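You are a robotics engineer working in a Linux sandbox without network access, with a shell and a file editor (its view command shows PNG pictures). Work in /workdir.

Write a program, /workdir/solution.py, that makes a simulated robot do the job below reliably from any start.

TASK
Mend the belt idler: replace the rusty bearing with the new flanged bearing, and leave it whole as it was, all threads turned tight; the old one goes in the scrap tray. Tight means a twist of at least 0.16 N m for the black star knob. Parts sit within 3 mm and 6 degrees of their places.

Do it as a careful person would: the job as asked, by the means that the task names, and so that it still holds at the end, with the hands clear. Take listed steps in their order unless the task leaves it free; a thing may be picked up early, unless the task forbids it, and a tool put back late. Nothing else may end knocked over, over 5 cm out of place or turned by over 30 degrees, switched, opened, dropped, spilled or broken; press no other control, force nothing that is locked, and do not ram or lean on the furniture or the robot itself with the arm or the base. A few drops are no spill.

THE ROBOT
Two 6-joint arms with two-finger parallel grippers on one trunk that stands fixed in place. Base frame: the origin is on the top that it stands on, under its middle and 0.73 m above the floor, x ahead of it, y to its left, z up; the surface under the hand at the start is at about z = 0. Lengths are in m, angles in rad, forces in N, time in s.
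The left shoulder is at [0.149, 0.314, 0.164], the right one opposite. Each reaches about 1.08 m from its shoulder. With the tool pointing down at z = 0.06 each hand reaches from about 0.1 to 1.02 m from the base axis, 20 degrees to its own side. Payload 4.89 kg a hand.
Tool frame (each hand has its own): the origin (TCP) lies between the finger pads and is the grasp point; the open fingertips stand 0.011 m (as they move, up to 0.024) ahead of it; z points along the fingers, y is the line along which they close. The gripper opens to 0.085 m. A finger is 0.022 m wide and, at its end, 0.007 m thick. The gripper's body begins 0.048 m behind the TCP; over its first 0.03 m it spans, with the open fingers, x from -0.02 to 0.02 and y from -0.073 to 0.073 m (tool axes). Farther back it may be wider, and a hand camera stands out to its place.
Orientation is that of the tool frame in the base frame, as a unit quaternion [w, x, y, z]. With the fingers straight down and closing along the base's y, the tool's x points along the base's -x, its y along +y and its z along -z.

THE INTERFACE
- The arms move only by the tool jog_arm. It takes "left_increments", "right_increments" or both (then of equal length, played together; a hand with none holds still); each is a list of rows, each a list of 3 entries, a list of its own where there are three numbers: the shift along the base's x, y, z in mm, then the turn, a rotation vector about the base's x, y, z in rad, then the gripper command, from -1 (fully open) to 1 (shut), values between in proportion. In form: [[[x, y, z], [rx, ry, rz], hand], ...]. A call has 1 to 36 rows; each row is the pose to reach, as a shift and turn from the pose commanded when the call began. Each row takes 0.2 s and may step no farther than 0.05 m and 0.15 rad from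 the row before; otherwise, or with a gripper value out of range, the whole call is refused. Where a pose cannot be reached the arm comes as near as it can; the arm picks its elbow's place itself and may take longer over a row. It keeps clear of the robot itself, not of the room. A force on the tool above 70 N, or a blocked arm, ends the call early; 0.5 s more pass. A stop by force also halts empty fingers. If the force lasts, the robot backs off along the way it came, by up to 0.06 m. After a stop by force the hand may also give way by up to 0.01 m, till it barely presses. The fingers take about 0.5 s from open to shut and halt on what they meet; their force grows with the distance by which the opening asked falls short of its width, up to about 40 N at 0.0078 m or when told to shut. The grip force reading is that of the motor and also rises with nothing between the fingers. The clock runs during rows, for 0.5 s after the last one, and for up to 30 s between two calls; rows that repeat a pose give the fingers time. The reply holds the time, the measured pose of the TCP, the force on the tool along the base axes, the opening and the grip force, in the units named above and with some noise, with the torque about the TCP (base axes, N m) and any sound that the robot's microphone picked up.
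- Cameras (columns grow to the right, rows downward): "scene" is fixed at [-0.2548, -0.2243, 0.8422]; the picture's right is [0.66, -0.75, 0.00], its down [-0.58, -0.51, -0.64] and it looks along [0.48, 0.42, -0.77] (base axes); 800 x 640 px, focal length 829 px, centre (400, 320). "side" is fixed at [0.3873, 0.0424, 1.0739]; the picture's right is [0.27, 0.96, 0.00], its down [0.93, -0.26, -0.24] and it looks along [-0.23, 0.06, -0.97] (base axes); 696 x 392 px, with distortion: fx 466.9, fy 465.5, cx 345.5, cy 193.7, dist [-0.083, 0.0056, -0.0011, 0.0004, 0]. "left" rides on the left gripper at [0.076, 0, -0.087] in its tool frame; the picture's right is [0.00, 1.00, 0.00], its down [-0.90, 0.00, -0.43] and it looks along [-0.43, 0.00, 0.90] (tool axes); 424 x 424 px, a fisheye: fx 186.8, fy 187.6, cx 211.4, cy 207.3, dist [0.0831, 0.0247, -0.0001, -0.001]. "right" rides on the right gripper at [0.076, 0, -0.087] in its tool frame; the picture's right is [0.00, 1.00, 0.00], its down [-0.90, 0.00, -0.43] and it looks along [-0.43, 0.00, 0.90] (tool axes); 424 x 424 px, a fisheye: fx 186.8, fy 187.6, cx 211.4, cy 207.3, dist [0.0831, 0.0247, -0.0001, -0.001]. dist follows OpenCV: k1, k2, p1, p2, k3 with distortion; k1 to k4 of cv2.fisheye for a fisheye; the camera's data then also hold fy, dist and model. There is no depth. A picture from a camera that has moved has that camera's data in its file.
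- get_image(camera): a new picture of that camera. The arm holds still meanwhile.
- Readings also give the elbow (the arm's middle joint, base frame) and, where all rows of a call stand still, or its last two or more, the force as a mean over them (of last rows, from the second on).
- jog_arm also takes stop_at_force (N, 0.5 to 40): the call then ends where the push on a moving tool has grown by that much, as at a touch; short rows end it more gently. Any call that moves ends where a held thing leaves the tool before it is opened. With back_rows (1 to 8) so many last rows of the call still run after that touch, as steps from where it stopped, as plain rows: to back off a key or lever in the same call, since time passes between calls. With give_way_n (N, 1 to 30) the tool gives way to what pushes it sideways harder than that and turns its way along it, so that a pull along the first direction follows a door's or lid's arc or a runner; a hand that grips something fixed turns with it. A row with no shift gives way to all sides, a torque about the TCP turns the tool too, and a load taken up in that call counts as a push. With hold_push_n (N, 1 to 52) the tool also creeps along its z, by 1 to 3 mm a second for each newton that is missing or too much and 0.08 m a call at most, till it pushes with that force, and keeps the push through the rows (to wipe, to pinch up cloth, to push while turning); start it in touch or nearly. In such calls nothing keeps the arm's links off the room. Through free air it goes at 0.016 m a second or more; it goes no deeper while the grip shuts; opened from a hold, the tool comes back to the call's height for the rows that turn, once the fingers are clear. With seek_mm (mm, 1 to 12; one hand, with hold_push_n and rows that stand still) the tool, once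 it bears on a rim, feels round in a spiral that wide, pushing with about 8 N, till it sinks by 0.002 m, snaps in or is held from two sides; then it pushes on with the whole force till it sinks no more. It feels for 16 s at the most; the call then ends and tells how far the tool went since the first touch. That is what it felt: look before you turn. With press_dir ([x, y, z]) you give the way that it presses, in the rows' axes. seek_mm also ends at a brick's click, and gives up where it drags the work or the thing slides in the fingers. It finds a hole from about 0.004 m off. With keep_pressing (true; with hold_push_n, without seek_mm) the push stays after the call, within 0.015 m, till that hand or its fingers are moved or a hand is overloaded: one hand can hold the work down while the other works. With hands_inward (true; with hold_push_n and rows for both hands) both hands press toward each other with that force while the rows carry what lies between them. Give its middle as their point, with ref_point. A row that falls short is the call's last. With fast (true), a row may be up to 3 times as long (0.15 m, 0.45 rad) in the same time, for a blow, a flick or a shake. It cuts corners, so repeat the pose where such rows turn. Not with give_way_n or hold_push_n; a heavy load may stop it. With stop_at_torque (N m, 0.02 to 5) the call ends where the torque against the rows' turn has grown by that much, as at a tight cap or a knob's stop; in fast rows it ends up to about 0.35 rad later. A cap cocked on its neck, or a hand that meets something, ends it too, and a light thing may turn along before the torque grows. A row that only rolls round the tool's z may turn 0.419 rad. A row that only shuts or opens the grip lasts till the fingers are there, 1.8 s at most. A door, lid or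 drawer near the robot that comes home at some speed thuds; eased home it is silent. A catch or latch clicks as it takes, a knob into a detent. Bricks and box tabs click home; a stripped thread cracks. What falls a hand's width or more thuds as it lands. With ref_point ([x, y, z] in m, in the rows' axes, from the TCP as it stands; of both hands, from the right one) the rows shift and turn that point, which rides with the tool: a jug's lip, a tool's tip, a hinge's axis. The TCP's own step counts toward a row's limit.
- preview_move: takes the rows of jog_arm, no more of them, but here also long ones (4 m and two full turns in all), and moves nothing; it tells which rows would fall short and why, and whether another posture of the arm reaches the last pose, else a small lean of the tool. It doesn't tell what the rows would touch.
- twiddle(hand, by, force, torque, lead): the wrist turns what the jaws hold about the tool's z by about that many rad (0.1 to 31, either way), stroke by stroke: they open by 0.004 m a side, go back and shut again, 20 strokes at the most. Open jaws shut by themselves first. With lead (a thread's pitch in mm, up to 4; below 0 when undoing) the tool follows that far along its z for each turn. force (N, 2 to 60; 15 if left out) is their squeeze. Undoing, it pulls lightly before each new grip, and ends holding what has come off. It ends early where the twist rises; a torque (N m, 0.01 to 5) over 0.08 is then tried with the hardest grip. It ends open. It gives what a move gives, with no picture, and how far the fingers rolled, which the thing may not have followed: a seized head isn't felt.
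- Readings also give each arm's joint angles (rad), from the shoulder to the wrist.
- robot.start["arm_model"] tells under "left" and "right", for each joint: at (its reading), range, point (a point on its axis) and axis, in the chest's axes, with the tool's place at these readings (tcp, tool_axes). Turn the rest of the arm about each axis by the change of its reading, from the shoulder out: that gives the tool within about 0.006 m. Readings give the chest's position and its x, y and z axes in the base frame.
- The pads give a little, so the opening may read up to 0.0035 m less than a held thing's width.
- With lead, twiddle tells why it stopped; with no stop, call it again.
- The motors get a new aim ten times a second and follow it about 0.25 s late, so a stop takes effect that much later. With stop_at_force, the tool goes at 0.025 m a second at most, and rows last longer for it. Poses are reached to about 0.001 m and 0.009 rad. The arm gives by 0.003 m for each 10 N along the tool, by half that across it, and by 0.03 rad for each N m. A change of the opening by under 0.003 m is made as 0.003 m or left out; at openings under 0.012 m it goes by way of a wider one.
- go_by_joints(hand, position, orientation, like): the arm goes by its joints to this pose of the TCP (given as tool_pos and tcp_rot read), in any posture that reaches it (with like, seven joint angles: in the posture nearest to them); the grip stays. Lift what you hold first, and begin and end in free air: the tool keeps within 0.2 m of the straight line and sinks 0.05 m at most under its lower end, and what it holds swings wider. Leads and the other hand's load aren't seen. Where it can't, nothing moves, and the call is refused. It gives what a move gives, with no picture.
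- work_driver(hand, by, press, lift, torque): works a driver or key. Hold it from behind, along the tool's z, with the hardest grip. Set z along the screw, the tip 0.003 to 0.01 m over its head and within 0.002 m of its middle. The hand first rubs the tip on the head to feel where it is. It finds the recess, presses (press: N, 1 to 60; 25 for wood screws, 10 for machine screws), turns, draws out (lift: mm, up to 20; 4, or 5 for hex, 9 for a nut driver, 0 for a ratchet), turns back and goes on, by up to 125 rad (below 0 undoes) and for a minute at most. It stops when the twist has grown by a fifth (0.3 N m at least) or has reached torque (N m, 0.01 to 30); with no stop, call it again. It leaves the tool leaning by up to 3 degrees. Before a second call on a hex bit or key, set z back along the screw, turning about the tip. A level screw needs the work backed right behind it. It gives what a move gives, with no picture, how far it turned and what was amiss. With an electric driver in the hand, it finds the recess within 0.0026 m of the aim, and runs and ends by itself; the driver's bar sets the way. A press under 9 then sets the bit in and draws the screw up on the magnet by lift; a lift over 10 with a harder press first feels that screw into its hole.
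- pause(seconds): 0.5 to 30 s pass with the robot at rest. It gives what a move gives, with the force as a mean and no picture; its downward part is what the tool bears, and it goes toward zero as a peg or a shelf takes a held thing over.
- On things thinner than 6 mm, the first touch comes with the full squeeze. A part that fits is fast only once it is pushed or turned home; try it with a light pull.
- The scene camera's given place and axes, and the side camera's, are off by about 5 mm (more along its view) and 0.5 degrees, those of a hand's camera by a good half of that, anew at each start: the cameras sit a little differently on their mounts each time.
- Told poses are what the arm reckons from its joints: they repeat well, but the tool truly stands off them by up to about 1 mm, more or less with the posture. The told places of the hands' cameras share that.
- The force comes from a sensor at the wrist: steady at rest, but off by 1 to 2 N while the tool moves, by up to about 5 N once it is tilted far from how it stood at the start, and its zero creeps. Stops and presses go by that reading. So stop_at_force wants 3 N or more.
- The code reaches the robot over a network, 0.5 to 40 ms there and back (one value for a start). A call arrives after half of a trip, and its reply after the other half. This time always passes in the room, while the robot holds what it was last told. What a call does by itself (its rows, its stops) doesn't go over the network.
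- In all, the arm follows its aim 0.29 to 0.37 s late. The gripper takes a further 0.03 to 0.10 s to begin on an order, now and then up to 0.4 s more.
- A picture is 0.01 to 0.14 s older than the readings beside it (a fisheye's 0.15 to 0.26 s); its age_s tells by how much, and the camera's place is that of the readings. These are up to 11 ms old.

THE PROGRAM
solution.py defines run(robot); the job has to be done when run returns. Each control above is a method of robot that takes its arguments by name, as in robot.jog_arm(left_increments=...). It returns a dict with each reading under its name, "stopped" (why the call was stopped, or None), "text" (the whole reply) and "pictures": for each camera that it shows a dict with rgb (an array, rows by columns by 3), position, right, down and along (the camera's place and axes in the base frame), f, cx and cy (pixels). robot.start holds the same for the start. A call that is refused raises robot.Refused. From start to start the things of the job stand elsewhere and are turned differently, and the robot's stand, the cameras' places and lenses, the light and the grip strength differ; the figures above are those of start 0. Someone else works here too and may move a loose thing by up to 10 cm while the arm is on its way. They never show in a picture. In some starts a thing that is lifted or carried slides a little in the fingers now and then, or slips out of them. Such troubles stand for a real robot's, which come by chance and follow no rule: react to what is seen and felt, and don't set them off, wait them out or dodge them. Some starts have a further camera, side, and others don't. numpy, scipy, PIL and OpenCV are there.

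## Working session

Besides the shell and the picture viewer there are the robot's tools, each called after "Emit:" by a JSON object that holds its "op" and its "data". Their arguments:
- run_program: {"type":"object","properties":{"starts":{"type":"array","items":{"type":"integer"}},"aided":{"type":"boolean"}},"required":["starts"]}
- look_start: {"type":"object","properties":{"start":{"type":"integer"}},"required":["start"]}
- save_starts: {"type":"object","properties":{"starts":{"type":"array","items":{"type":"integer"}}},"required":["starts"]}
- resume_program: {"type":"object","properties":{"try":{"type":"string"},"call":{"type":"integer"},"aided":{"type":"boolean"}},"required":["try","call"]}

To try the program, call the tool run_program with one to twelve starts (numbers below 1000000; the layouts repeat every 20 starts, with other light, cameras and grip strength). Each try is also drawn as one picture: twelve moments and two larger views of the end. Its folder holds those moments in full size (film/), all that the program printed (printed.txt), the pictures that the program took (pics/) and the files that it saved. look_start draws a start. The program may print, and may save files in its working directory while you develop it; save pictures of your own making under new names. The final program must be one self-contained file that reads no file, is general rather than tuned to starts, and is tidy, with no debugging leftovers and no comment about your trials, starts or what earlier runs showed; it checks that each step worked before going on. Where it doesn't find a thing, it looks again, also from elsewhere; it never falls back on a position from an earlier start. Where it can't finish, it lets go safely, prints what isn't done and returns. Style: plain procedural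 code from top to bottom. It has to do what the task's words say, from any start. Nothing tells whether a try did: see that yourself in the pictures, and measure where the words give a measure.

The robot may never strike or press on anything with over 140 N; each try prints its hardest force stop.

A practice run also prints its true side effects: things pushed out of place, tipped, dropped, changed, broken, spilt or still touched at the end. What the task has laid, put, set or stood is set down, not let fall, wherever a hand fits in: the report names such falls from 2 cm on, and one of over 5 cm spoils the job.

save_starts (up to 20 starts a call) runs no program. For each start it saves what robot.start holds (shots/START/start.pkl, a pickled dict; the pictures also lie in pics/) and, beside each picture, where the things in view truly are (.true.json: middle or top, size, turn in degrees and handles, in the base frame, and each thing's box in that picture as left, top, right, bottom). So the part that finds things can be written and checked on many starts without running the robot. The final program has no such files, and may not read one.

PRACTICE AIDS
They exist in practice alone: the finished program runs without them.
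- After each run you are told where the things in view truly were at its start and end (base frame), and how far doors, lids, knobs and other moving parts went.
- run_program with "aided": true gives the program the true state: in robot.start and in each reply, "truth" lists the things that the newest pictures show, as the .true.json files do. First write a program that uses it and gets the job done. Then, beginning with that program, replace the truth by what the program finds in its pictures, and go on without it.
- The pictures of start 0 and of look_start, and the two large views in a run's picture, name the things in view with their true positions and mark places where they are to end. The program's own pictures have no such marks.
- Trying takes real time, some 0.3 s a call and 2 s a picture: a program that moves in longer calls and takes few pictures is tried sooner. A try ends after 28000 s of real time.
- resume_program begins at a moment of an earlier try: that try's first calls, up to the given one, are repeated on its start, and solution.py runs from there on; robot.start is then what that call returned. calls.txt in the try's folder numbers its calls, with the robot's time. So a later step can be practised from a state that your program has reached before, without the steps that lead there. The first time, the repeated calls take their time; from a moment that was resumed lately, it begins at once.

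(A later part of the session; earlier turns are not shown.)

View /workdir/tmp/sc0.png

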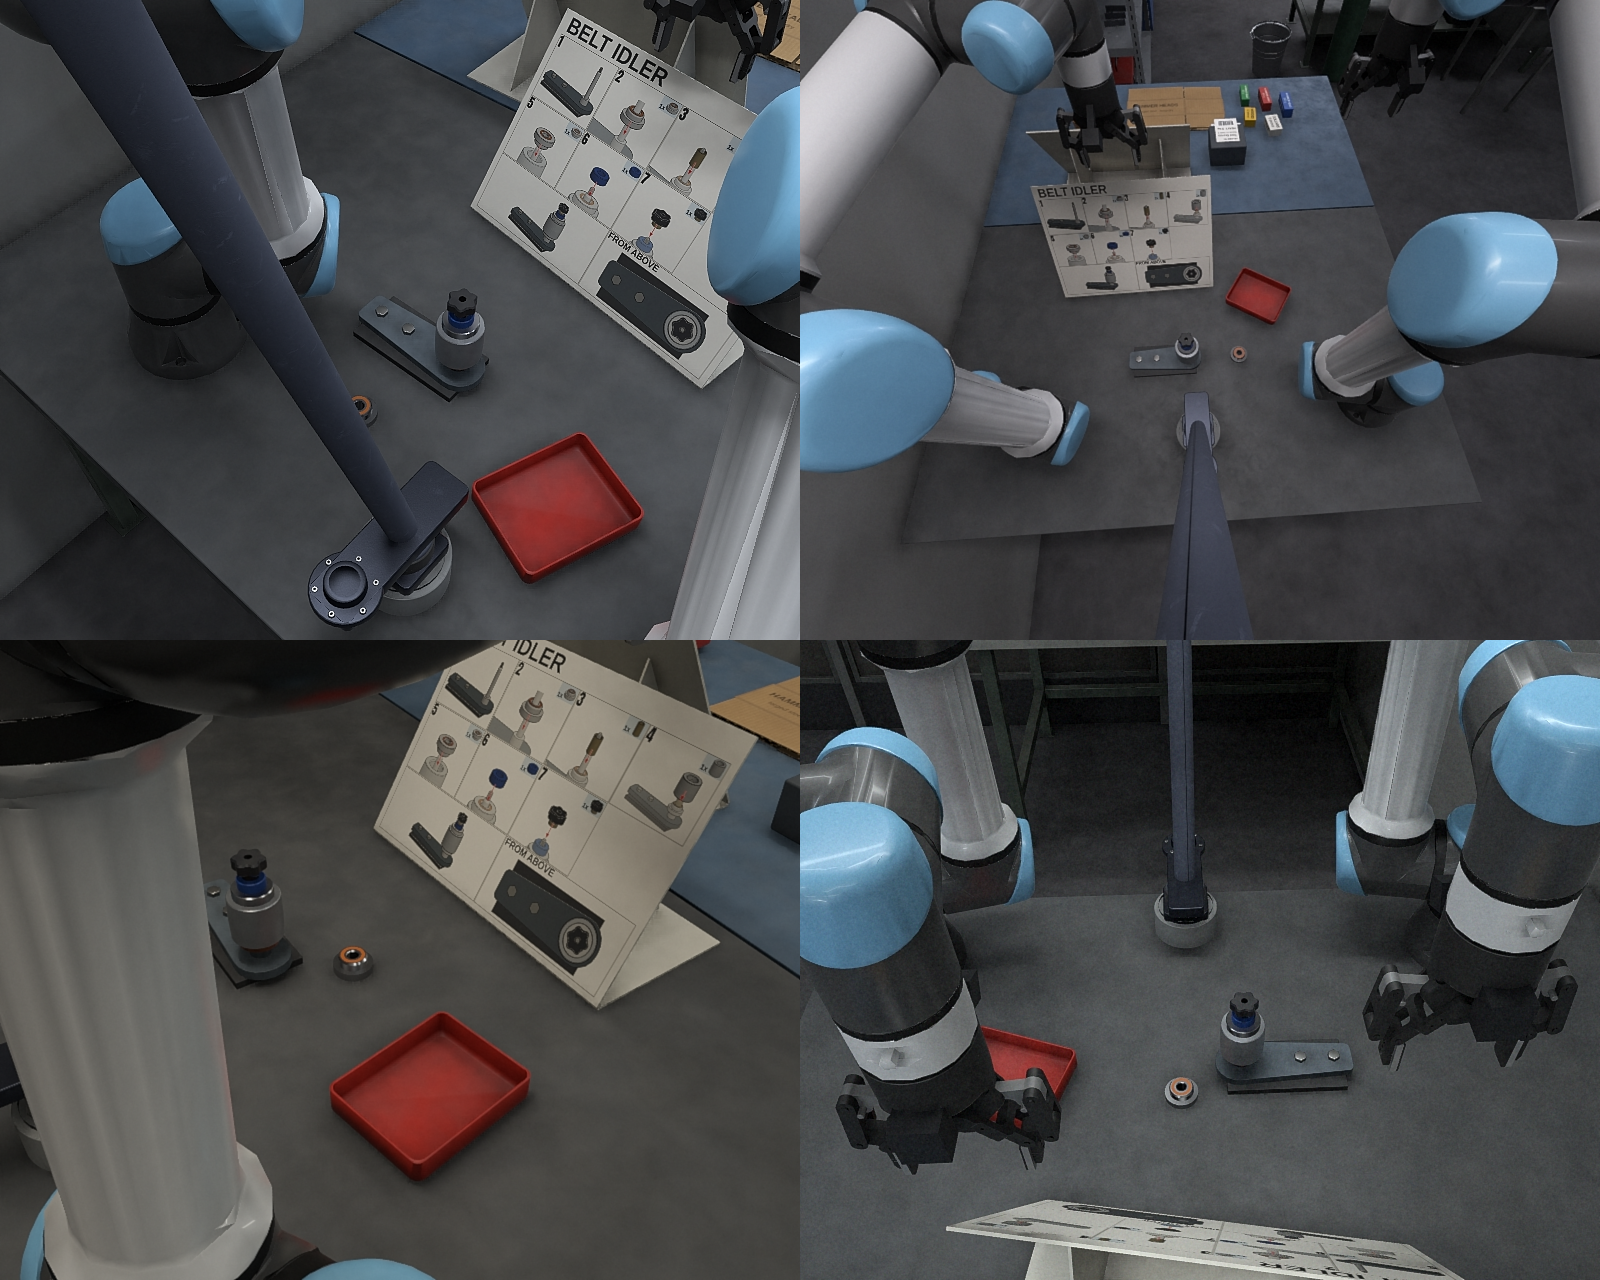

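View /workdir/tmp/sc1.png

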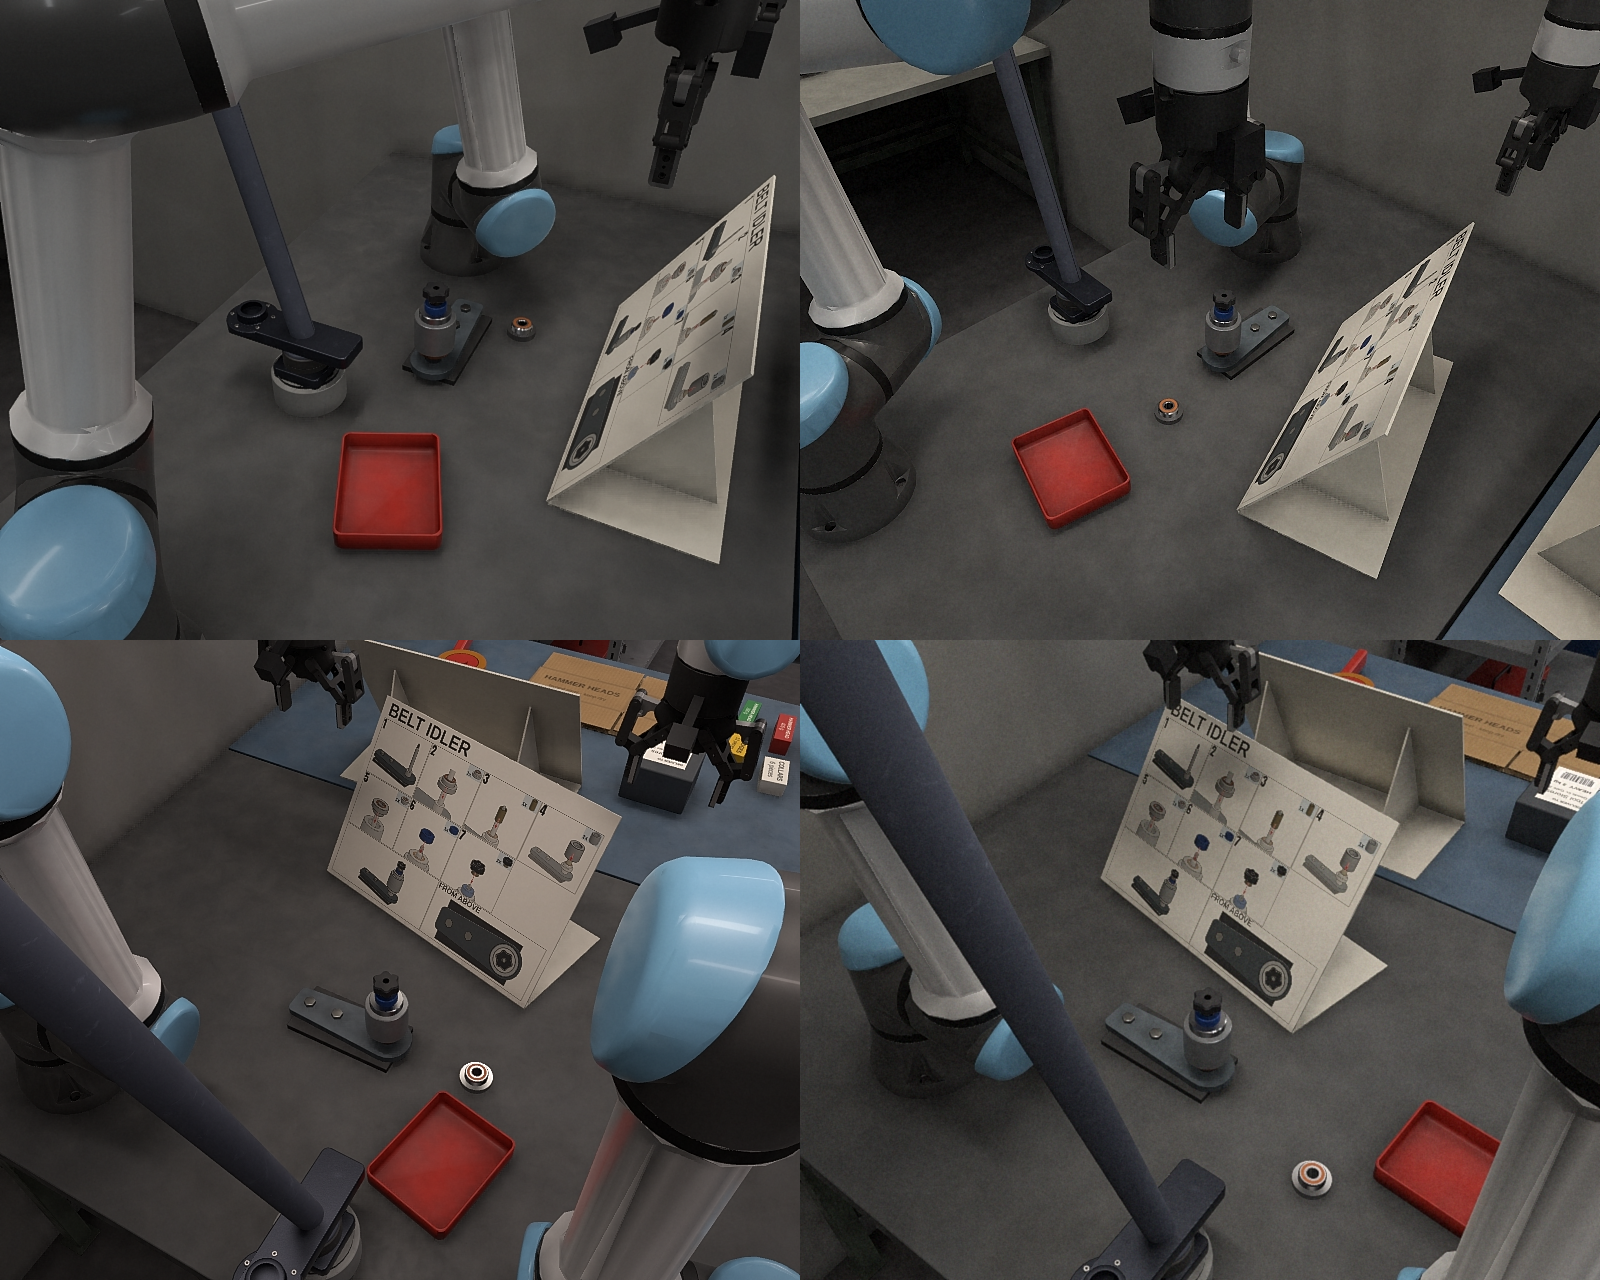

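View /workdir/tmp/sc2.png

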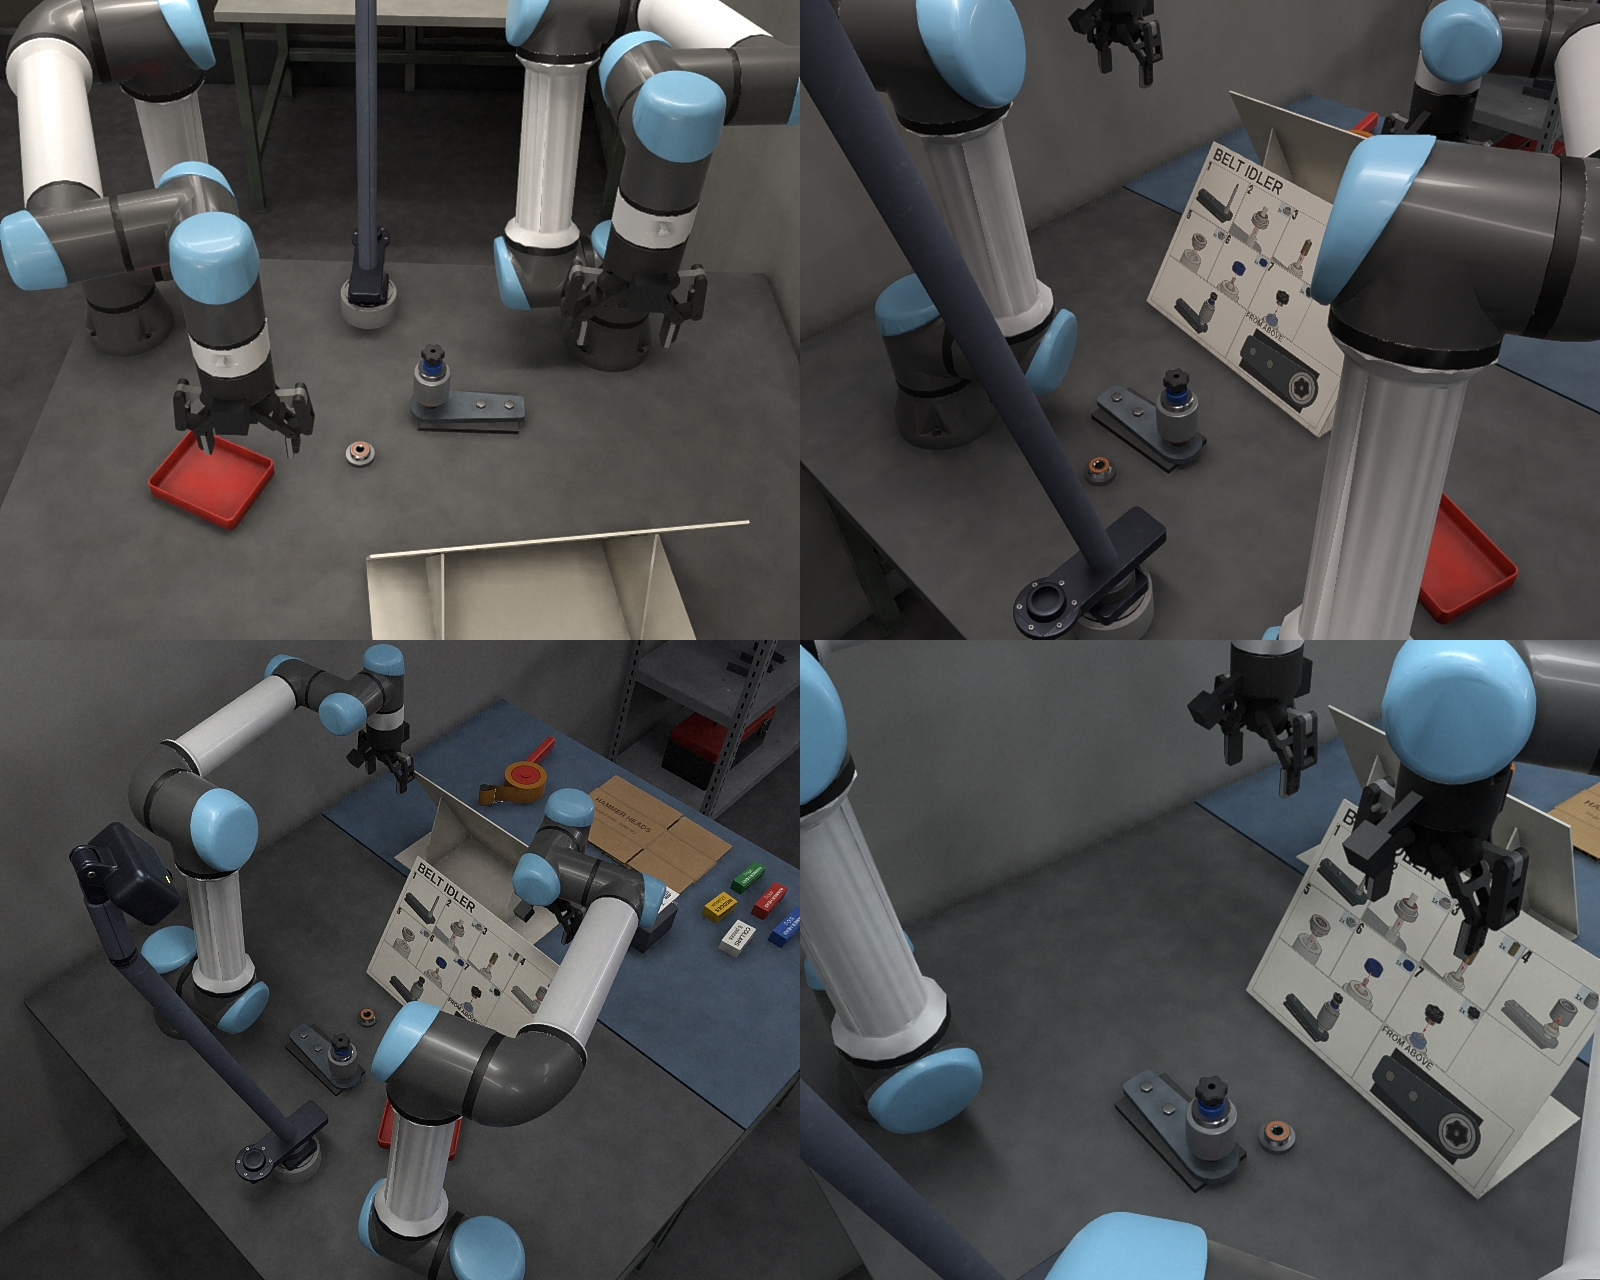

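```bash
cd /workdir; cat > tmp/cam.py <<'E'
import numpy as np, cv2, pickle, json, glob
def project(cam,P):
    P=np.asarray(P,float).reshape(-1,3)-np.asarray(cam['position'])
    x=P@np.asarray(cam['right']);y=P@np.asarray(cam['down']);z=P@np.asarray(cam['along'])
    fx=cam['f'];fy=cam.get('fy',fx)
    if cam.get('model')=='fisheye':
        r=np.hypot(x,y)+1e-12; th=np.arctan2(r,z);k=cam['dist']
        td=th*(1+k[0]*th**2+k[1]*th**4+k[2]*th**6+k[3]*th**8)
        a=x/r*td;b=y/r*td
    else:
        a=x/z;b=y/z
        if 'dist' in cam:
            k1,k2,p1,p2,k3=cam['dist'];r2=a*a+b*b;g=1+k1*r2+k2*r2**2+k3*r2**3
            a,b=a*g+2*p1*a*b+p2*(r2+2*a*a),b*g+p1*(r2+2*b*b)+2*p2*a*b
    return np.stack([cam['cx']+fx*a,cam['cy']+fy*b],1)
def load(i): return pickle.load(open(f'/workdir/shots/{i}/start.pkl','rb'))
def truth(i):
    out={}
    for f in sorted(glob.glob(f'/workdir/shots/{i}/pics/*.true.json')):
        for t in json.load(open(f))['things']:
            n=t['name']
            if n=='flanged bearing' and t['centre'][2]<0.03: n='new'
            if n=='scrap tray' and 'top' not in t: continue
            out[n]=t
    return out
def loadpic(path):
    c=json.load(open(path.replace('.png','.json')))
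    c['rgb']=cv2.imread(path)[:,:,::-1].copy()
    return c
E
python3 -c "
import sys;sys.path.insert(0,'tmp')
from cam import *
a=cv2.imread('shots/2/pics/000_scene.png')[0:380,360:770]
b=cv2.imread('shots/0/pics/000_scene.png')[0:380,390:800]
cv2.imwrite('tmp/a.png',cv2.resize(np.hstack([a,b]),None,fx=2.4,fy=2.4,interpolation=cv2.INTER_CUBIC))
ims=[]
for i in range(20):
    s=load(i);t=truth(i);c=s['pictures']['scene']
    p=np.array(t['idler drum']['centre'])
    u=project(c,p)[0];d=np.linalg.norm(p-c['position']);h=int(0.085*c['f']/d)
    im=cv2.getRectSubPix(c['rgb'],(2*h,2*h),tuple(u))
    ims.append(cv2.resize(im,(380,380),interpolation=cv2.INTER_CUBIC)[:,:,::-1])
im=np.vstack([np.hstack(ims[5*j:5*j+5]) for j in range(4)])
cv2.imwrite('tmp/b.png',(255*(im/255)**0.7).astype('uint8'))
"
```

```text
(no output)
```

View /workdir/tmp/a.png

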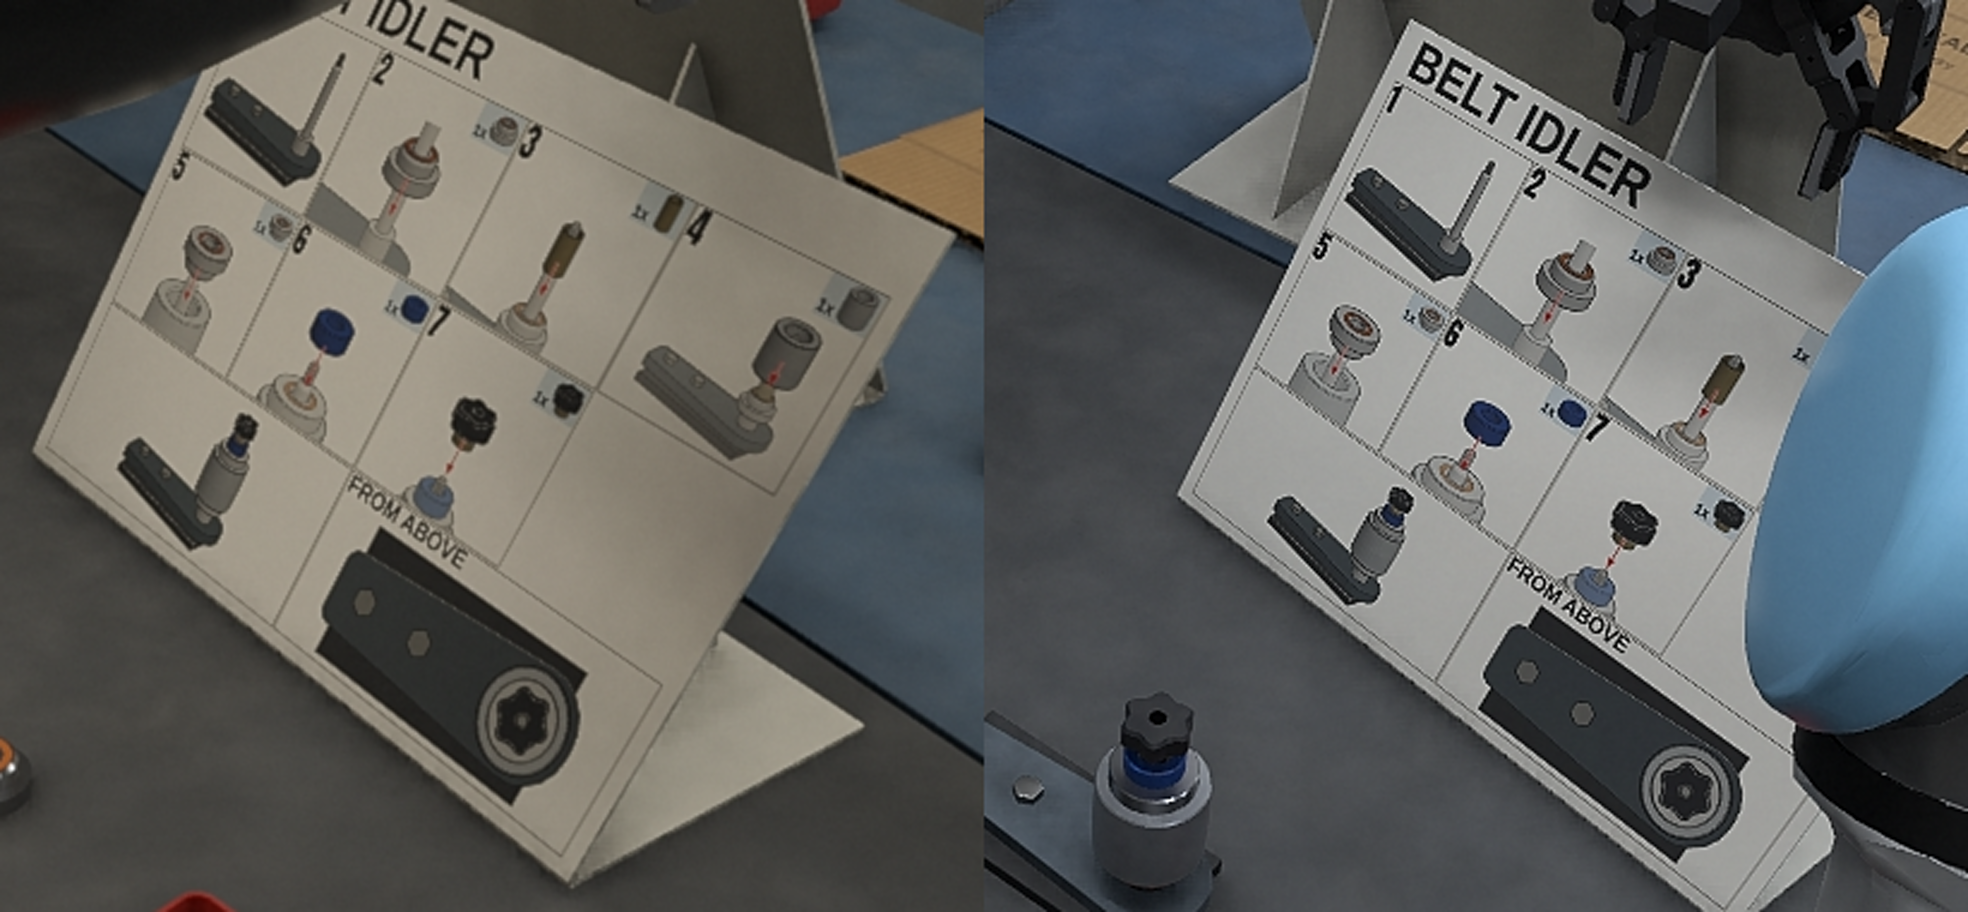

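View /workdir/tmp/b.png

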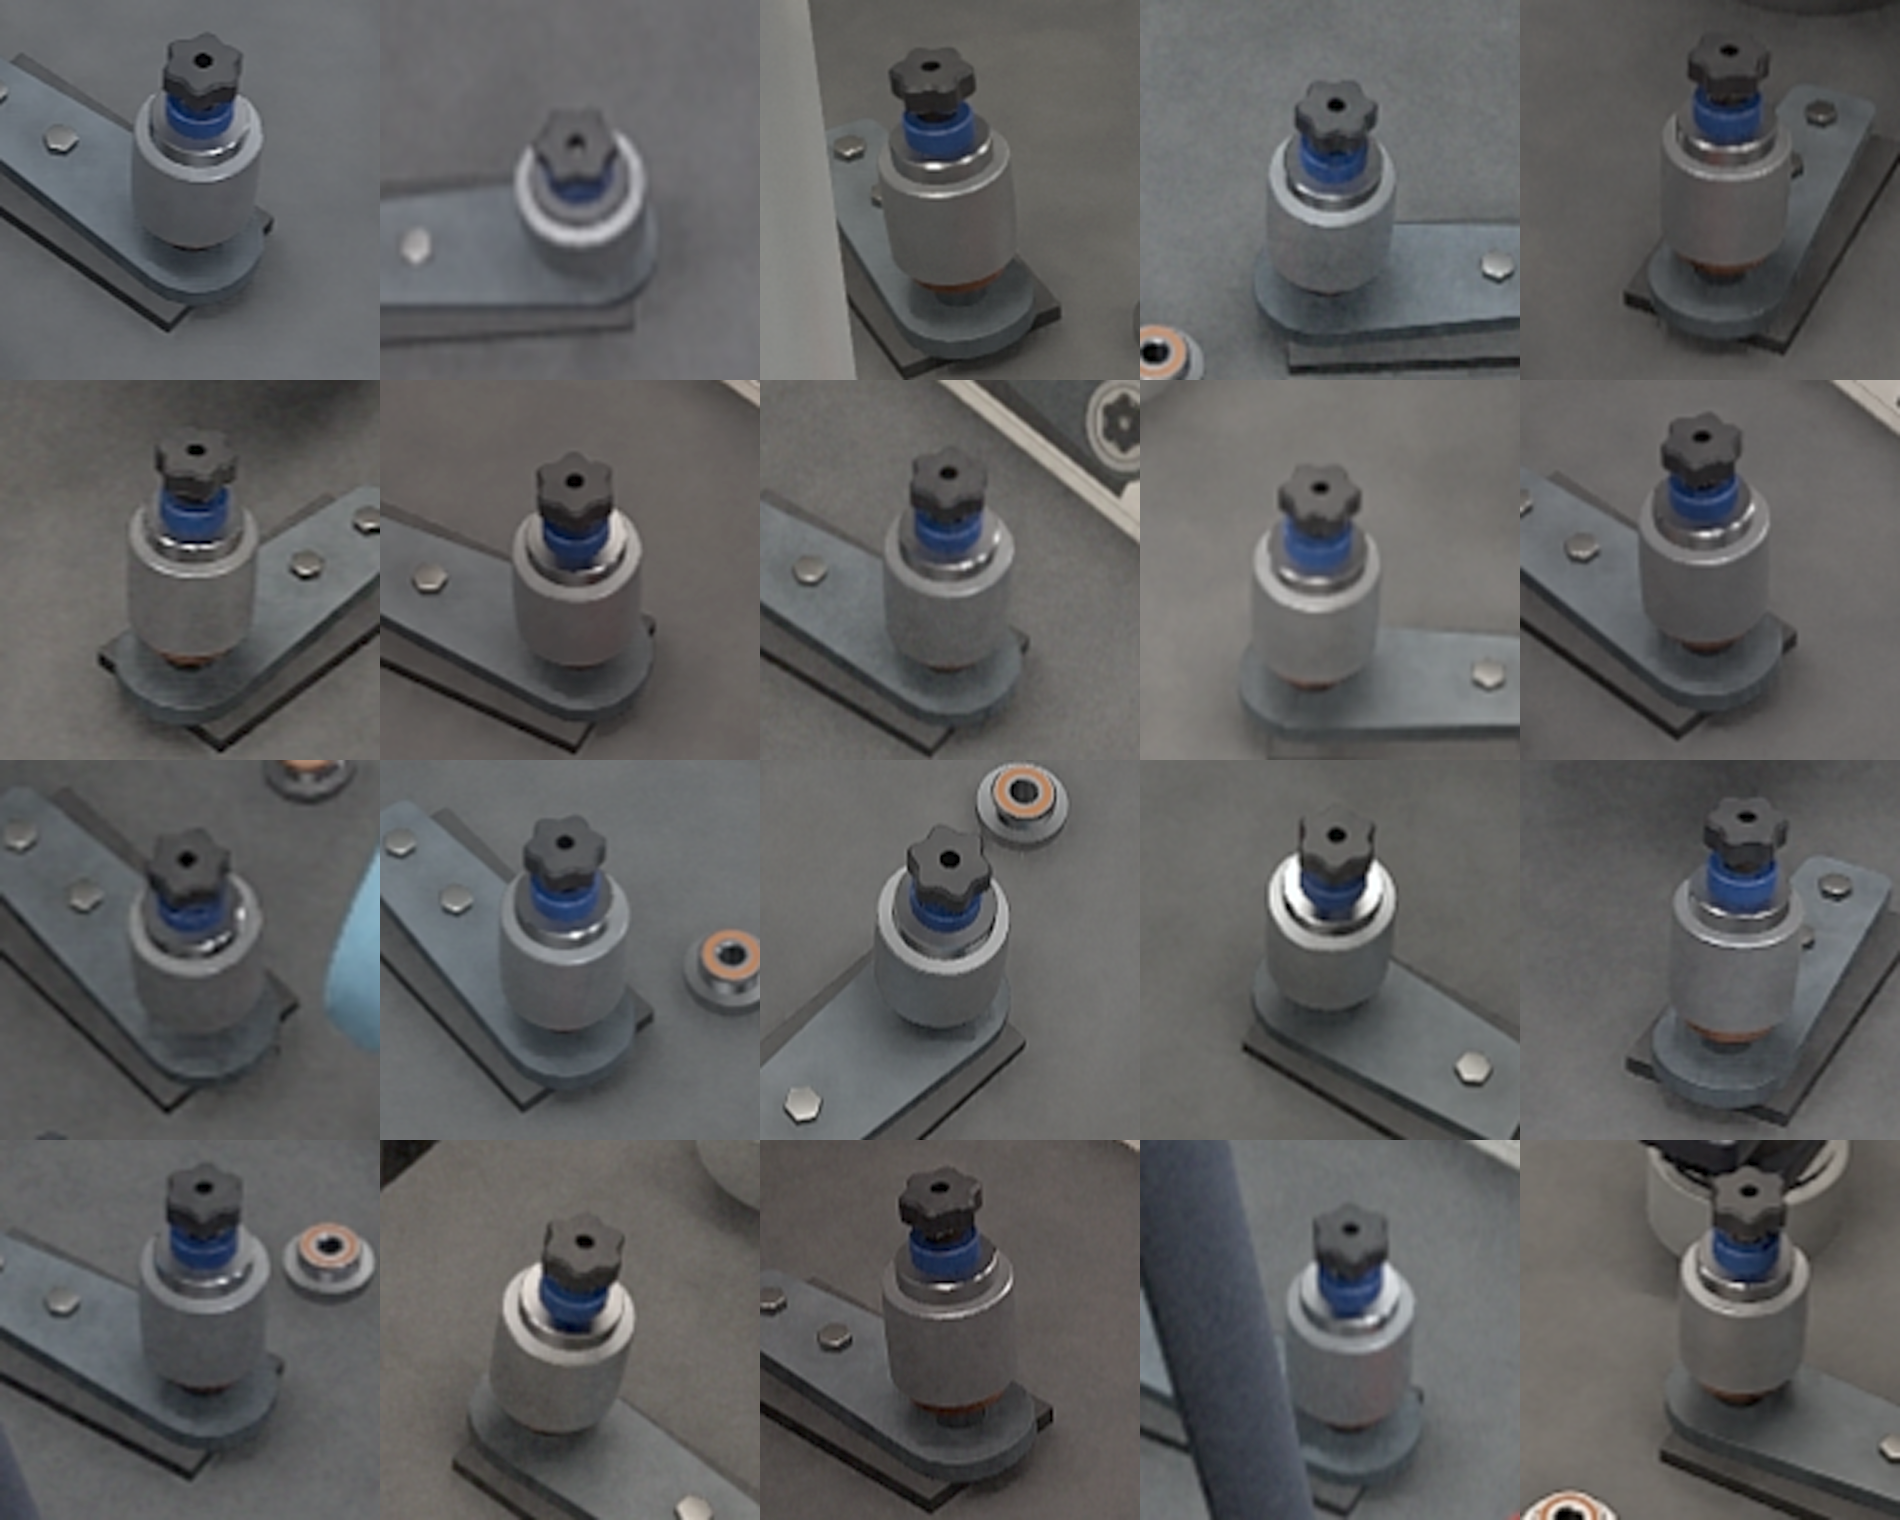

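```bash
cd /workdir; cat > devlib.py <<'E'
import numpy as np, time
from scipy.spatial.transform import Rotation as Rot
class Dev:
    def __init__(s,robot):
        s.r=robot; s.last=robot.start; s.grip={'left':-1.0,'right':-1.0}
    def pos(s,h='right'): return np.array(s.last[h+'_tool_pos'],float)
    def rot(s,h='right'):
        w,x,y,z=s.last[h+'_tcp_rot']; return Rot.from_quat([x,y,z,w])
    def show(s,tag='',h='right'):
        L=s.last
        print(tag,'t',L['t'],'p',L[h+'_tool_pos'],'q',L[h+'_tcp_rot'],'F',L[h+'_contact_force'],'T',L[h+'_wrist_torque'],'gap',L[h+'_finger_gap'],'gf',L[h+'_grip_force'],'stop',L['stopped'])
    def extra(s):
        for l in s.last['text'].split('\n'):
            if not l.startswith(('left_','right_','t:','chest')): print('   |',l[:400])
    def jog(s,rows,h='right',**k):
        s.last=s.r.jog_arm(**{h+'_increments':rows},**k); return s.last
    def move(s,p=None,R=None,g=None,h='right',step=0.04,turn=0.12,hold=1,**k):
        if g is not None: s.grip[h]=g
        d=np.zeros(3) if p is None else np.asarray(p,float)-s.pos(h)
        w=np.zeros(3) if R is None else (R*s.rot(h).inv()).as_rotvec()
        n=int(max(1,np.ceil(np.linalg.norm(d)/step),np.ceil(np.linalg.norm(w)/turn)))
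        n=min(n,36-hold)
        rows=[[list(d*1000*min(1,i/n)),list(w*min(1,i/n)),s.grip[h]] for i in range(1,n+1+hold)]
        rows=[[[float(a) for a in r[0]],[float(a) for a in r[1]],float(r[2])] for r in rows]
        return s.jog(rows,h,**k)
    def hand(s,g,h='right',n=3,**k):
        s.grip[h]=g
        return s.jog([[[0,0,0],[0,0,0],float(g)]]*n,h,**k)
    def pic(s,c='right'):
        r=s.r.get_image(camera=c); return r['pictures'][c]
def down(yaw=0.0,tilt=0.0):
    """yaw: turn about base z from the start posture; tilt>0: the camera rises over the TCP"""
    return Rot.from_euler('z',yaw)*Rot.from_euler('y',np.pi)*Rot.from_euler('y',tilt)
def gap(w): return float(np.clip(1-2*w/0.085,-1,1))
E
cat > solution.py <<'E'
import sys; sys.path.insert(0,'/workdir')
from devlib import *
def run(robot):
    d=Dev(robot)
    import os; print(os.getcwd(), [m for m in dir(robot) if not m.startswith('_')])
    T={t['name']:t for t in robot.start['truth']}
    ax=np.array(T['idler drum']['centre'][:2])
    t0=time.time()
    d.move([ax[0]+0.03,ax[1]-0.05,0.33],down(np.pi/2)); d.show('over'); d.extra(); print(d.last.keys(), list(d.last.get('pictures',{})), time.time()-t0)
    print(d.last['right_joint angles'])
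    d.pic('right'); d.pic('scene'); d.pic('side')
    d.move([*ax,0.20],down(np.pi/2)); d.show('hover'); d.pic('right')
    d.move([*ax,0.20],down(np.pi/2)); d.show('hover')
    d.move([*ax,0.149],down(np.pi/2),g=gap(0.055)); d.show('at'); d.pic('right')
    d.hand(1); d.show('grip'); d.extra(); d.pic('right'); d.pic('scene')
    for i in range(3):
        d.last=robot.twiddle(hand='right',by=-12,force=30,lead=-1.25); d.show('tw'); d.extra()
        print([t for t in d.last.get('truth',[]) if 'knob' in t['name']])
        d.pic('right')
        if d.last['right_grip_force']>5: break
E
```

```text
(no output)
```

Emit:
{"op": "run_program", "data": {"starts": [5], "aided": true}}

```text
start 5: the program ran to its end; ended at 195 s after 18 calls; force stops 0; side effects: none; picture: runs/002_start5/film.png
truly, at the start (base frame, m): flanged bearing middle [0.256, -0.023, 0.01], turned -19.0 degrees; idler drum middle [0.235, 0.115, 0.073], turned -90.0 degrees; flanged bearing middle [0.235, 0.115, 0.098], turned -90.0 degrees; thrust collar middle [0.235, 0.115, 0.114], turned -90.0 degrees; black star knob middle [0.235, 0.115, 0.132], turned -90.0 degrees; rusty bearing middle [0.235, 0.115, 0.048], turned -90.0 degrees; scrap tray top [0.237, -0.191, 0.004], turned 167.0 degrees; idler leaflet middle [0.474, 0.157, 0.133], turned -73.0 degrees
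truly, at the end (base frame, m): flanged bearing middle [0.256, -0.023, 0.01], turned -19.0 degrees; idler drum middle [0.235, 0.115, 0.073], turned -90.0 degrees; flanged bearing middle [0.235, 0.115, 0.098], turned -90.0 degrees; thrust collar middle [0.235, 0.115, 0.114], turned -90.0 degrees; black star knob middle [0.235, 0.115, 0.14], turned 172.0 degrees; rusty bearing middle [0.235, 0.115, 0.048], turned -90.0 degrees; scrap tray top [0.237, -0.191, 0.004], turned 167.0 degrees; idler leaflet middle [0.474, 0.157, 0.133], turned -73.0 degrees; scrap tray middle [0.237, -0.191, 0.015], turned 167.0 degrees
/workdir/runs/002_start5 ['Refused', 'start']
over t 3.6 p [0.2652, 0.0652, 0.3297] q [0.001, 0.707, -0.707, 0.0] F [0.1, 0.2, -0.6] T [-0.01, 0.0, 0.0] gap 0.0851 gf 0.0 stop None
   | right joints allow a turn about the tool's z of: [3.665, -2.269]
dict_keys(['stopped', 'text', 't', 'left_tool_pos', 'left_tcp_rot', 'left_contact_force', 'left_wrist_torque', 'left_finger_gap', 'left_grip_force', 'left_joint angles', 'left_elbow', 'right_tool_pos', 'right_tcp_rot', 'right_contact_force', 'right_wrist_torque', 'right_finger_gap', 'right_grip_force', 'right_joint angles', 'right_elbow', "right joints allow a turn about the tool's z of", 'chest position', 'chest axes', 'truth', 'pictures']) [] 3.0335357189178467
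[0.913, 0.044, 0.0, 1.569, 1.611, 1.571, -0.656]
hover t 5.3 p [0.2349, 0.1149, 0.2] q [-0.001, -0.707, 0.708, 0.0] F [0.5, -0.3, -0.2] T [0.06, 0.06, 0.0] gap 0.0851 gf 0.0 stop None
hover t 6.3 p [0.2349, 0.1147, 0.2] q [0.003, -0.707, 0.708, 0.0] F [0.2, -0.3, -0.8] T [0.05, 0.03, 0.0] gap 0.0851 gf 0.0 stop None
at t 7.5 p [0.2349, 0.1153, 0.149] q [-0.001, -0.707, 0.708, 0.0] F [0.4, -0.3, -0.2] T [0.05, 0.06, 0.01] gap 0.0551 gf 0.1 stop None
grip t 9.1 p [0.2353, 0.1152, 0.1494] q [0.0, -0.707, 0.708, 0.0] F [0.6, -0.8, 0.6] T [0.1, 0.08, 0.01] gap 0.0296 gf 40.9 stop None
   | right joints allow a turn about the tool's z of: [3.491, -2.443]
tw t 80.9 p [0.2353, 0.1148, 0.1531] q [-0.003, -0.476, 0.88, -0.001] F [0.3, 0.0, -0.5] T [-0.01, 0.03, -0.01] gap 0.0448 gf 0.1 stop None
   | fingers rolled: -12.008
   | strokes: 7
[{'name': 'black star knob', 'centre': [0.235, 0.115, 0.135], 'size': [0.034, 0.03, 0.023], 'yaw': -123.0, 'tilt': 0, 'foot_top_z': [0.123, 0.146]}]
tw t 133.3 p [0.2355, 0.1147, 0.1553] q [-0.001, 0.977, 0.213, 0.007] F [-0.6, 0.4, 0.0] T [-0.04, -0.09, 0.01] gap 0.0448 gf 0.1 stop None
   | fingers rolled: -12.008
   | strokes: 5
[{'name': 'black star knob', 'centre': [0.235, 0.115, 0.137], 'size': [0.034, 0.03, 0.023], 'yaw': -155.0, 'tilt': 0, 'foot_top_z': [0.126, 0.149]}]
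tw t 194.9 p [0.235, 0.1147, 0.1577] q [-0.002, 0.997, -0.071, -0.008] F [0.1, 0.4, -0.3] T [-0.06, 0.01, 0.0] gap 0.0448 gf 0.0 stop None
   | fingers rolled: -12.008
   | strokes: 5
[{'name': 'black star knob', 'centre': [0.235, 0.115, 0.14], 'size': [0.034, 0.03, 0.023], 'yaw': 172.0, 'tilt': 0, 'foot_top_z': [0.128, 0.151]}]
```

```bash
cd /workdir; ls -R runs/002_start5 | head -70; cat runs/002_start5/calls.txt | cut -c1-200
```

```text
runs/002_start5:
calls.txt
film
film.png
pics
printed.txt
solution.py

runs/002_start5/film:
00_0s.png
01_4s.png
02_4s.png
03_9s.png
04_9s.png
05_9s.png
06_81s.png
07_81s.png
08_133s.png
09_195s.png
10_195s.png
11_195s.png

runs/002_start5/pics:
000_left.json
000_left.png
000_right.json
000_right.png
000_scene.json
000_scene.png
000_side.json
000_side.png
002_right.json
002_right.png
003_scene.json
003_scene.png
004_side.json
004_side.png
006_right.json
006_right.png
009_right.json
009_right.png
012_right.json
012_right.png
013_scene.json
013_scene.png
016_right.json
016_right.png
019_right.json
019_right.png
022_right.json
022_right.png
1 3.6 s jog_arm
2 3.6 s get_image
3 3.6 s get_image
4 3.7 s get_image
5 5.3 s jog_arm
6 5.3 s get_image
7 6.3 s jog_arm
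8 7.5 s jog_arm
9 7.5 s get_image
10 9.1 s jog_arm
11 9.1 s get_image
12 9.1 s get_image
13 80.9 s twiddle
14 80.9 s get_image
15 133.3 s twiddle
16 133.3 s get_image
17 194.9 s twiddle
18 194.9 s get_image
```

View /workdir/runs/002_start5/film.png

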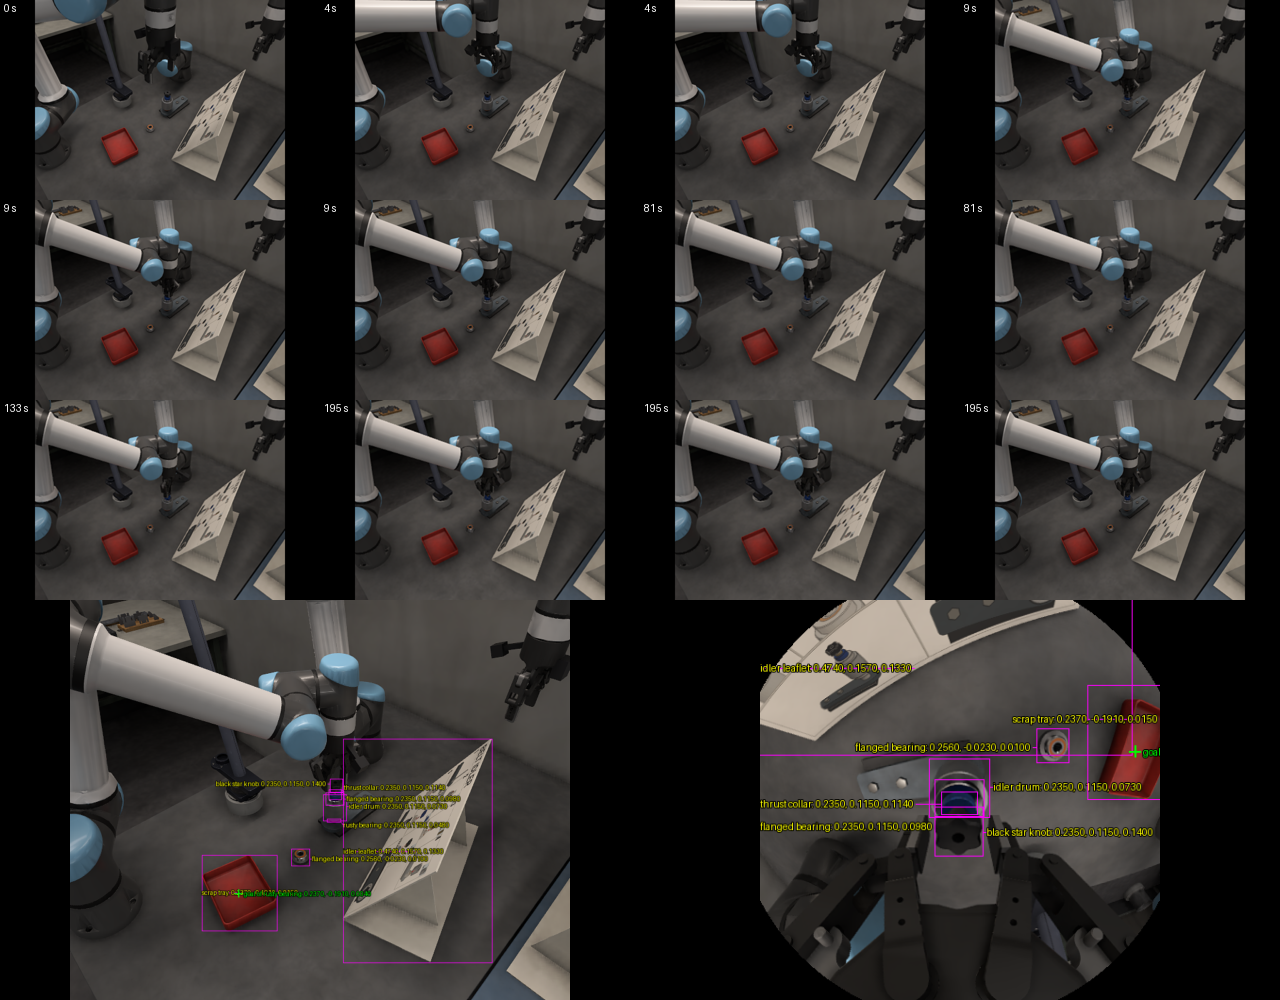

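```bash
cd /workdir; cat > solution.py <<'E'
import sys; sys.path.insert(0,'/workdir')
from devlib import *
def run(robot):
    d=Dev(robot)
    for i in range(6):
        d.last=robot.twiddle(hand='right',by=-6,force=30,lead=-1.25); d.show('tw'); d.extra()
        print([t for t in d.last.get('truth',[]) if 'knob' in t['name']])
        if d.last['right_grip_force']>5: break
    d.pic('right')
    d.grip['right']=1
    d.move(d.pos()+[0,0,0.03],step=0.01); d.show('up'); d.pic('right'); d.pic('scene')
    print(d.last['truth'])
E
```

```text
(no output)
```

Emit:
{"op": "resume_program", "data": {"try": "002_start5", "call": 18, "aided": true}}

```text
start 5: the program ran to its end; ended at 214 s after 5 calls; force stops 0; side effects: idler knob is still touched; picture: runs/003_start5/film.png
truly, at the start (base frame, m): flanged bearing middle [0.256, -0.023, 0.01], turned -19.0 degrees; idler drum middle [0.235, 0.115, 0.073], turned -90.0 degrees; flanged bearing middle [0.235, 0.115, 0.098], turned -90.0 degrees; thrust collar middle [0.235, 0.115, 0.114], turned -90.0 degrees; black star knob middle [0.235, 0.115, 0.132], turned -90.0 degrees; rusty bearing middle [0.235, 0.115, 0.048], turned -90.0 degrees; scrap tray top [0.237, -0.191, 0.004], turned 167.0 degrees; idler leaflet middle [0.474, 0.157, 0.133], turned -73.0 degrees
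truly, at the end (base frame, m): flanged bearing middle [0.256, -0.023, 0.01], turned -19.0 degrees; idler drum middle [0.235, 0.115, 0.073], turned -90.0 degrees; flanged bearing middle [0.235, 0.115, 0.098], turned -90.0 degrees; thrust collar middle [0.235, 0.115, 0.114], turned -90.0 degrees; black star knob middle [0.235, 0.115, 0.176], turned 32.0 degrees; rusty bearing middle [0.235, 0.115, 0.048], turned -90.0 degrees; scrap tray top [0.237, -0.191, 0.004], turned 167.0 degrees; idler leaflet middle [0.474, 0.157, 0.133], turned -73.0 degrees; scrap tray middle [0.237, -0.191, 0.015], turned 167.0 degrees
tw t 212.2 p [0.2355, 0.1145, 0.1638] q [-0.002, 0.962, 0.274, -0.009] F [0.9, 0.4, -0.9] T [-0.06, 0.13, 0.0] gap 0.03 gf 40.6 stop it has come off its thread and is still held
   | fingers rolled: -3.84
   | strokes: 2
   | stopped: it has come off its thread and is still held
[{'name': 'black star knob', 'centre': [0.235, 0.115, 0.145], 'size': [0.034, 0.03, 0.023], 'yaw': 32.0, 'tilt': 2, 'foot_top_z': [0.133, 0.157]}]
up t 213.7 p [0.2355, 0.1144, 0.1943] q [-0.002, 0.962, 0.274, -0.009] F [0.8, 0.4, -0.9] T [-0.06, 0.11, -0.02] gap 0.03 gf 40.5 stop None
[{'name': 'flanged bearing', 'centre': [0.256, -0.023, 0.01], 'size': [0.042, 0.042, 0.02], 'yaw': -19.0, 'tilt': 0, 'foot_top_z': [0.0, 0.02]}, {'name': 'idler drum', 'centre': [0.235, 0.115, 0.073], 'size': [0.056, 0.056, 0.05], 'yaw': -90.0, 'tilt': 0, 'foot_top_z': [0.048, 0.098]}, {'name': 'flanged bearing', 'centre': [0.235, 0.115, 0.098], 'size': [0.042, 0.042, 0.02], 'yaw': -90.0, 'tilt': 180, 'foot_top_z': [0.088, 0.108]}, {'name': 'thrust collar', 'centre': [0.235, 0.115, 0.114], 'size': [0.029, 0.029, 0.012], 'yaw': -90.0, 'tilt': 0, 'foot_top_z': [0.108, 0.12]}, {'name': 'black star knob', 'centre':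 [0.235, 0.115, 0.176], 'size': [0.034, 0.03, 0.023], 'yaw': 32.0, 'tilt': 2, 'foot_top_z': [0.163, 0.188]}, {'name': 'rusty bearing', 'centre': [0.235, 0.115, 0.048], 'size': [0.042, 0.042, 0.02], 'yaw': -90.0, 'tilt': 0, 'foot_top_z': [0.038, 0.058]}, {'name': 'scrap tray', 'top': [0.237, -0.191, 0.004], 'size': [0.134, 0.104], 'yaw': 167.0}, {'name': 'idler leaflet', 'centre': [0.474, 0.157, 0.133], 'size': [0.42, 0.193, 0.265], 'yaw': -73.0, 'tilt': 0, 'foot_top_z': [0.0, 0.265]}, {'name': 'scrap tray', 'centre': [0.237, -0.191, 0.015], 'size': [0.15, 0.12, 0.03], 'yaw': 167.0, 'tilt': 0, 'foot_top_z': [0.0, 0.03]}]
```

```bash
cd /workdir; cat > tmp/sheet.py <<'E'
import sys,cv2,numpy as np,os
# usage: sheet.py out cols scale [crop=x0,y0,x1,y1] files...
out,cols,sc=sys.argv[1],int(sys.argv[2]),float(sys.argv[3]);fs=sys.argv[4:]
crop=None
if fs[0].startswith('crop='): crop=[int(a) for a in fs[0][5:].split(',')];fs=fs[1:]
ims=[]
for f in fs:
    im=cv2.imread(f)
    if crop: im=im[crop[1]:crop[3],crop[0]:crop[2]]
    im=cv2.resize(im,None,fx=sc,fy=sc,interpolation=cv2.INTER_CUBIC if sc>1 else cv2.INTER_AREA)
    im=(255*(im/255)**0.75).astype('uint8')
    cv2.putText(im,os.path.basename(f)[:-4],(3,14),0,0.5,(0,255,255),1)
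    ims.append(im)
H=max(i.shape[0] for i in ims);W=max(i.shape[1] for i in ims)
rows=(len(ims)+cols-1)//cols
S=np.zeros((rows*H,cols*W,3),'uint8')
for k,im in enumerate(ims): S[k//cols*H:k//cols*H+im.shape[0],k%cols*W:k%cols*W+im.shape[1]]=im
cv2.imwrite(out,S)
E
ls runs/003_start5/pics; python3 tmp/sheet.py tmp/a.png 3 1.4 runs/002_start5/pics/00[269]_right.png runs/002_start5/pics/012_right.png $(ls runs/003_start5/pics/*_right.png | tail -2)
```

```text
023_right.json
023_right.png
026_right.json
026_right.png
028_right.json
028_right.png
029_scene.json
029_scene.png
```

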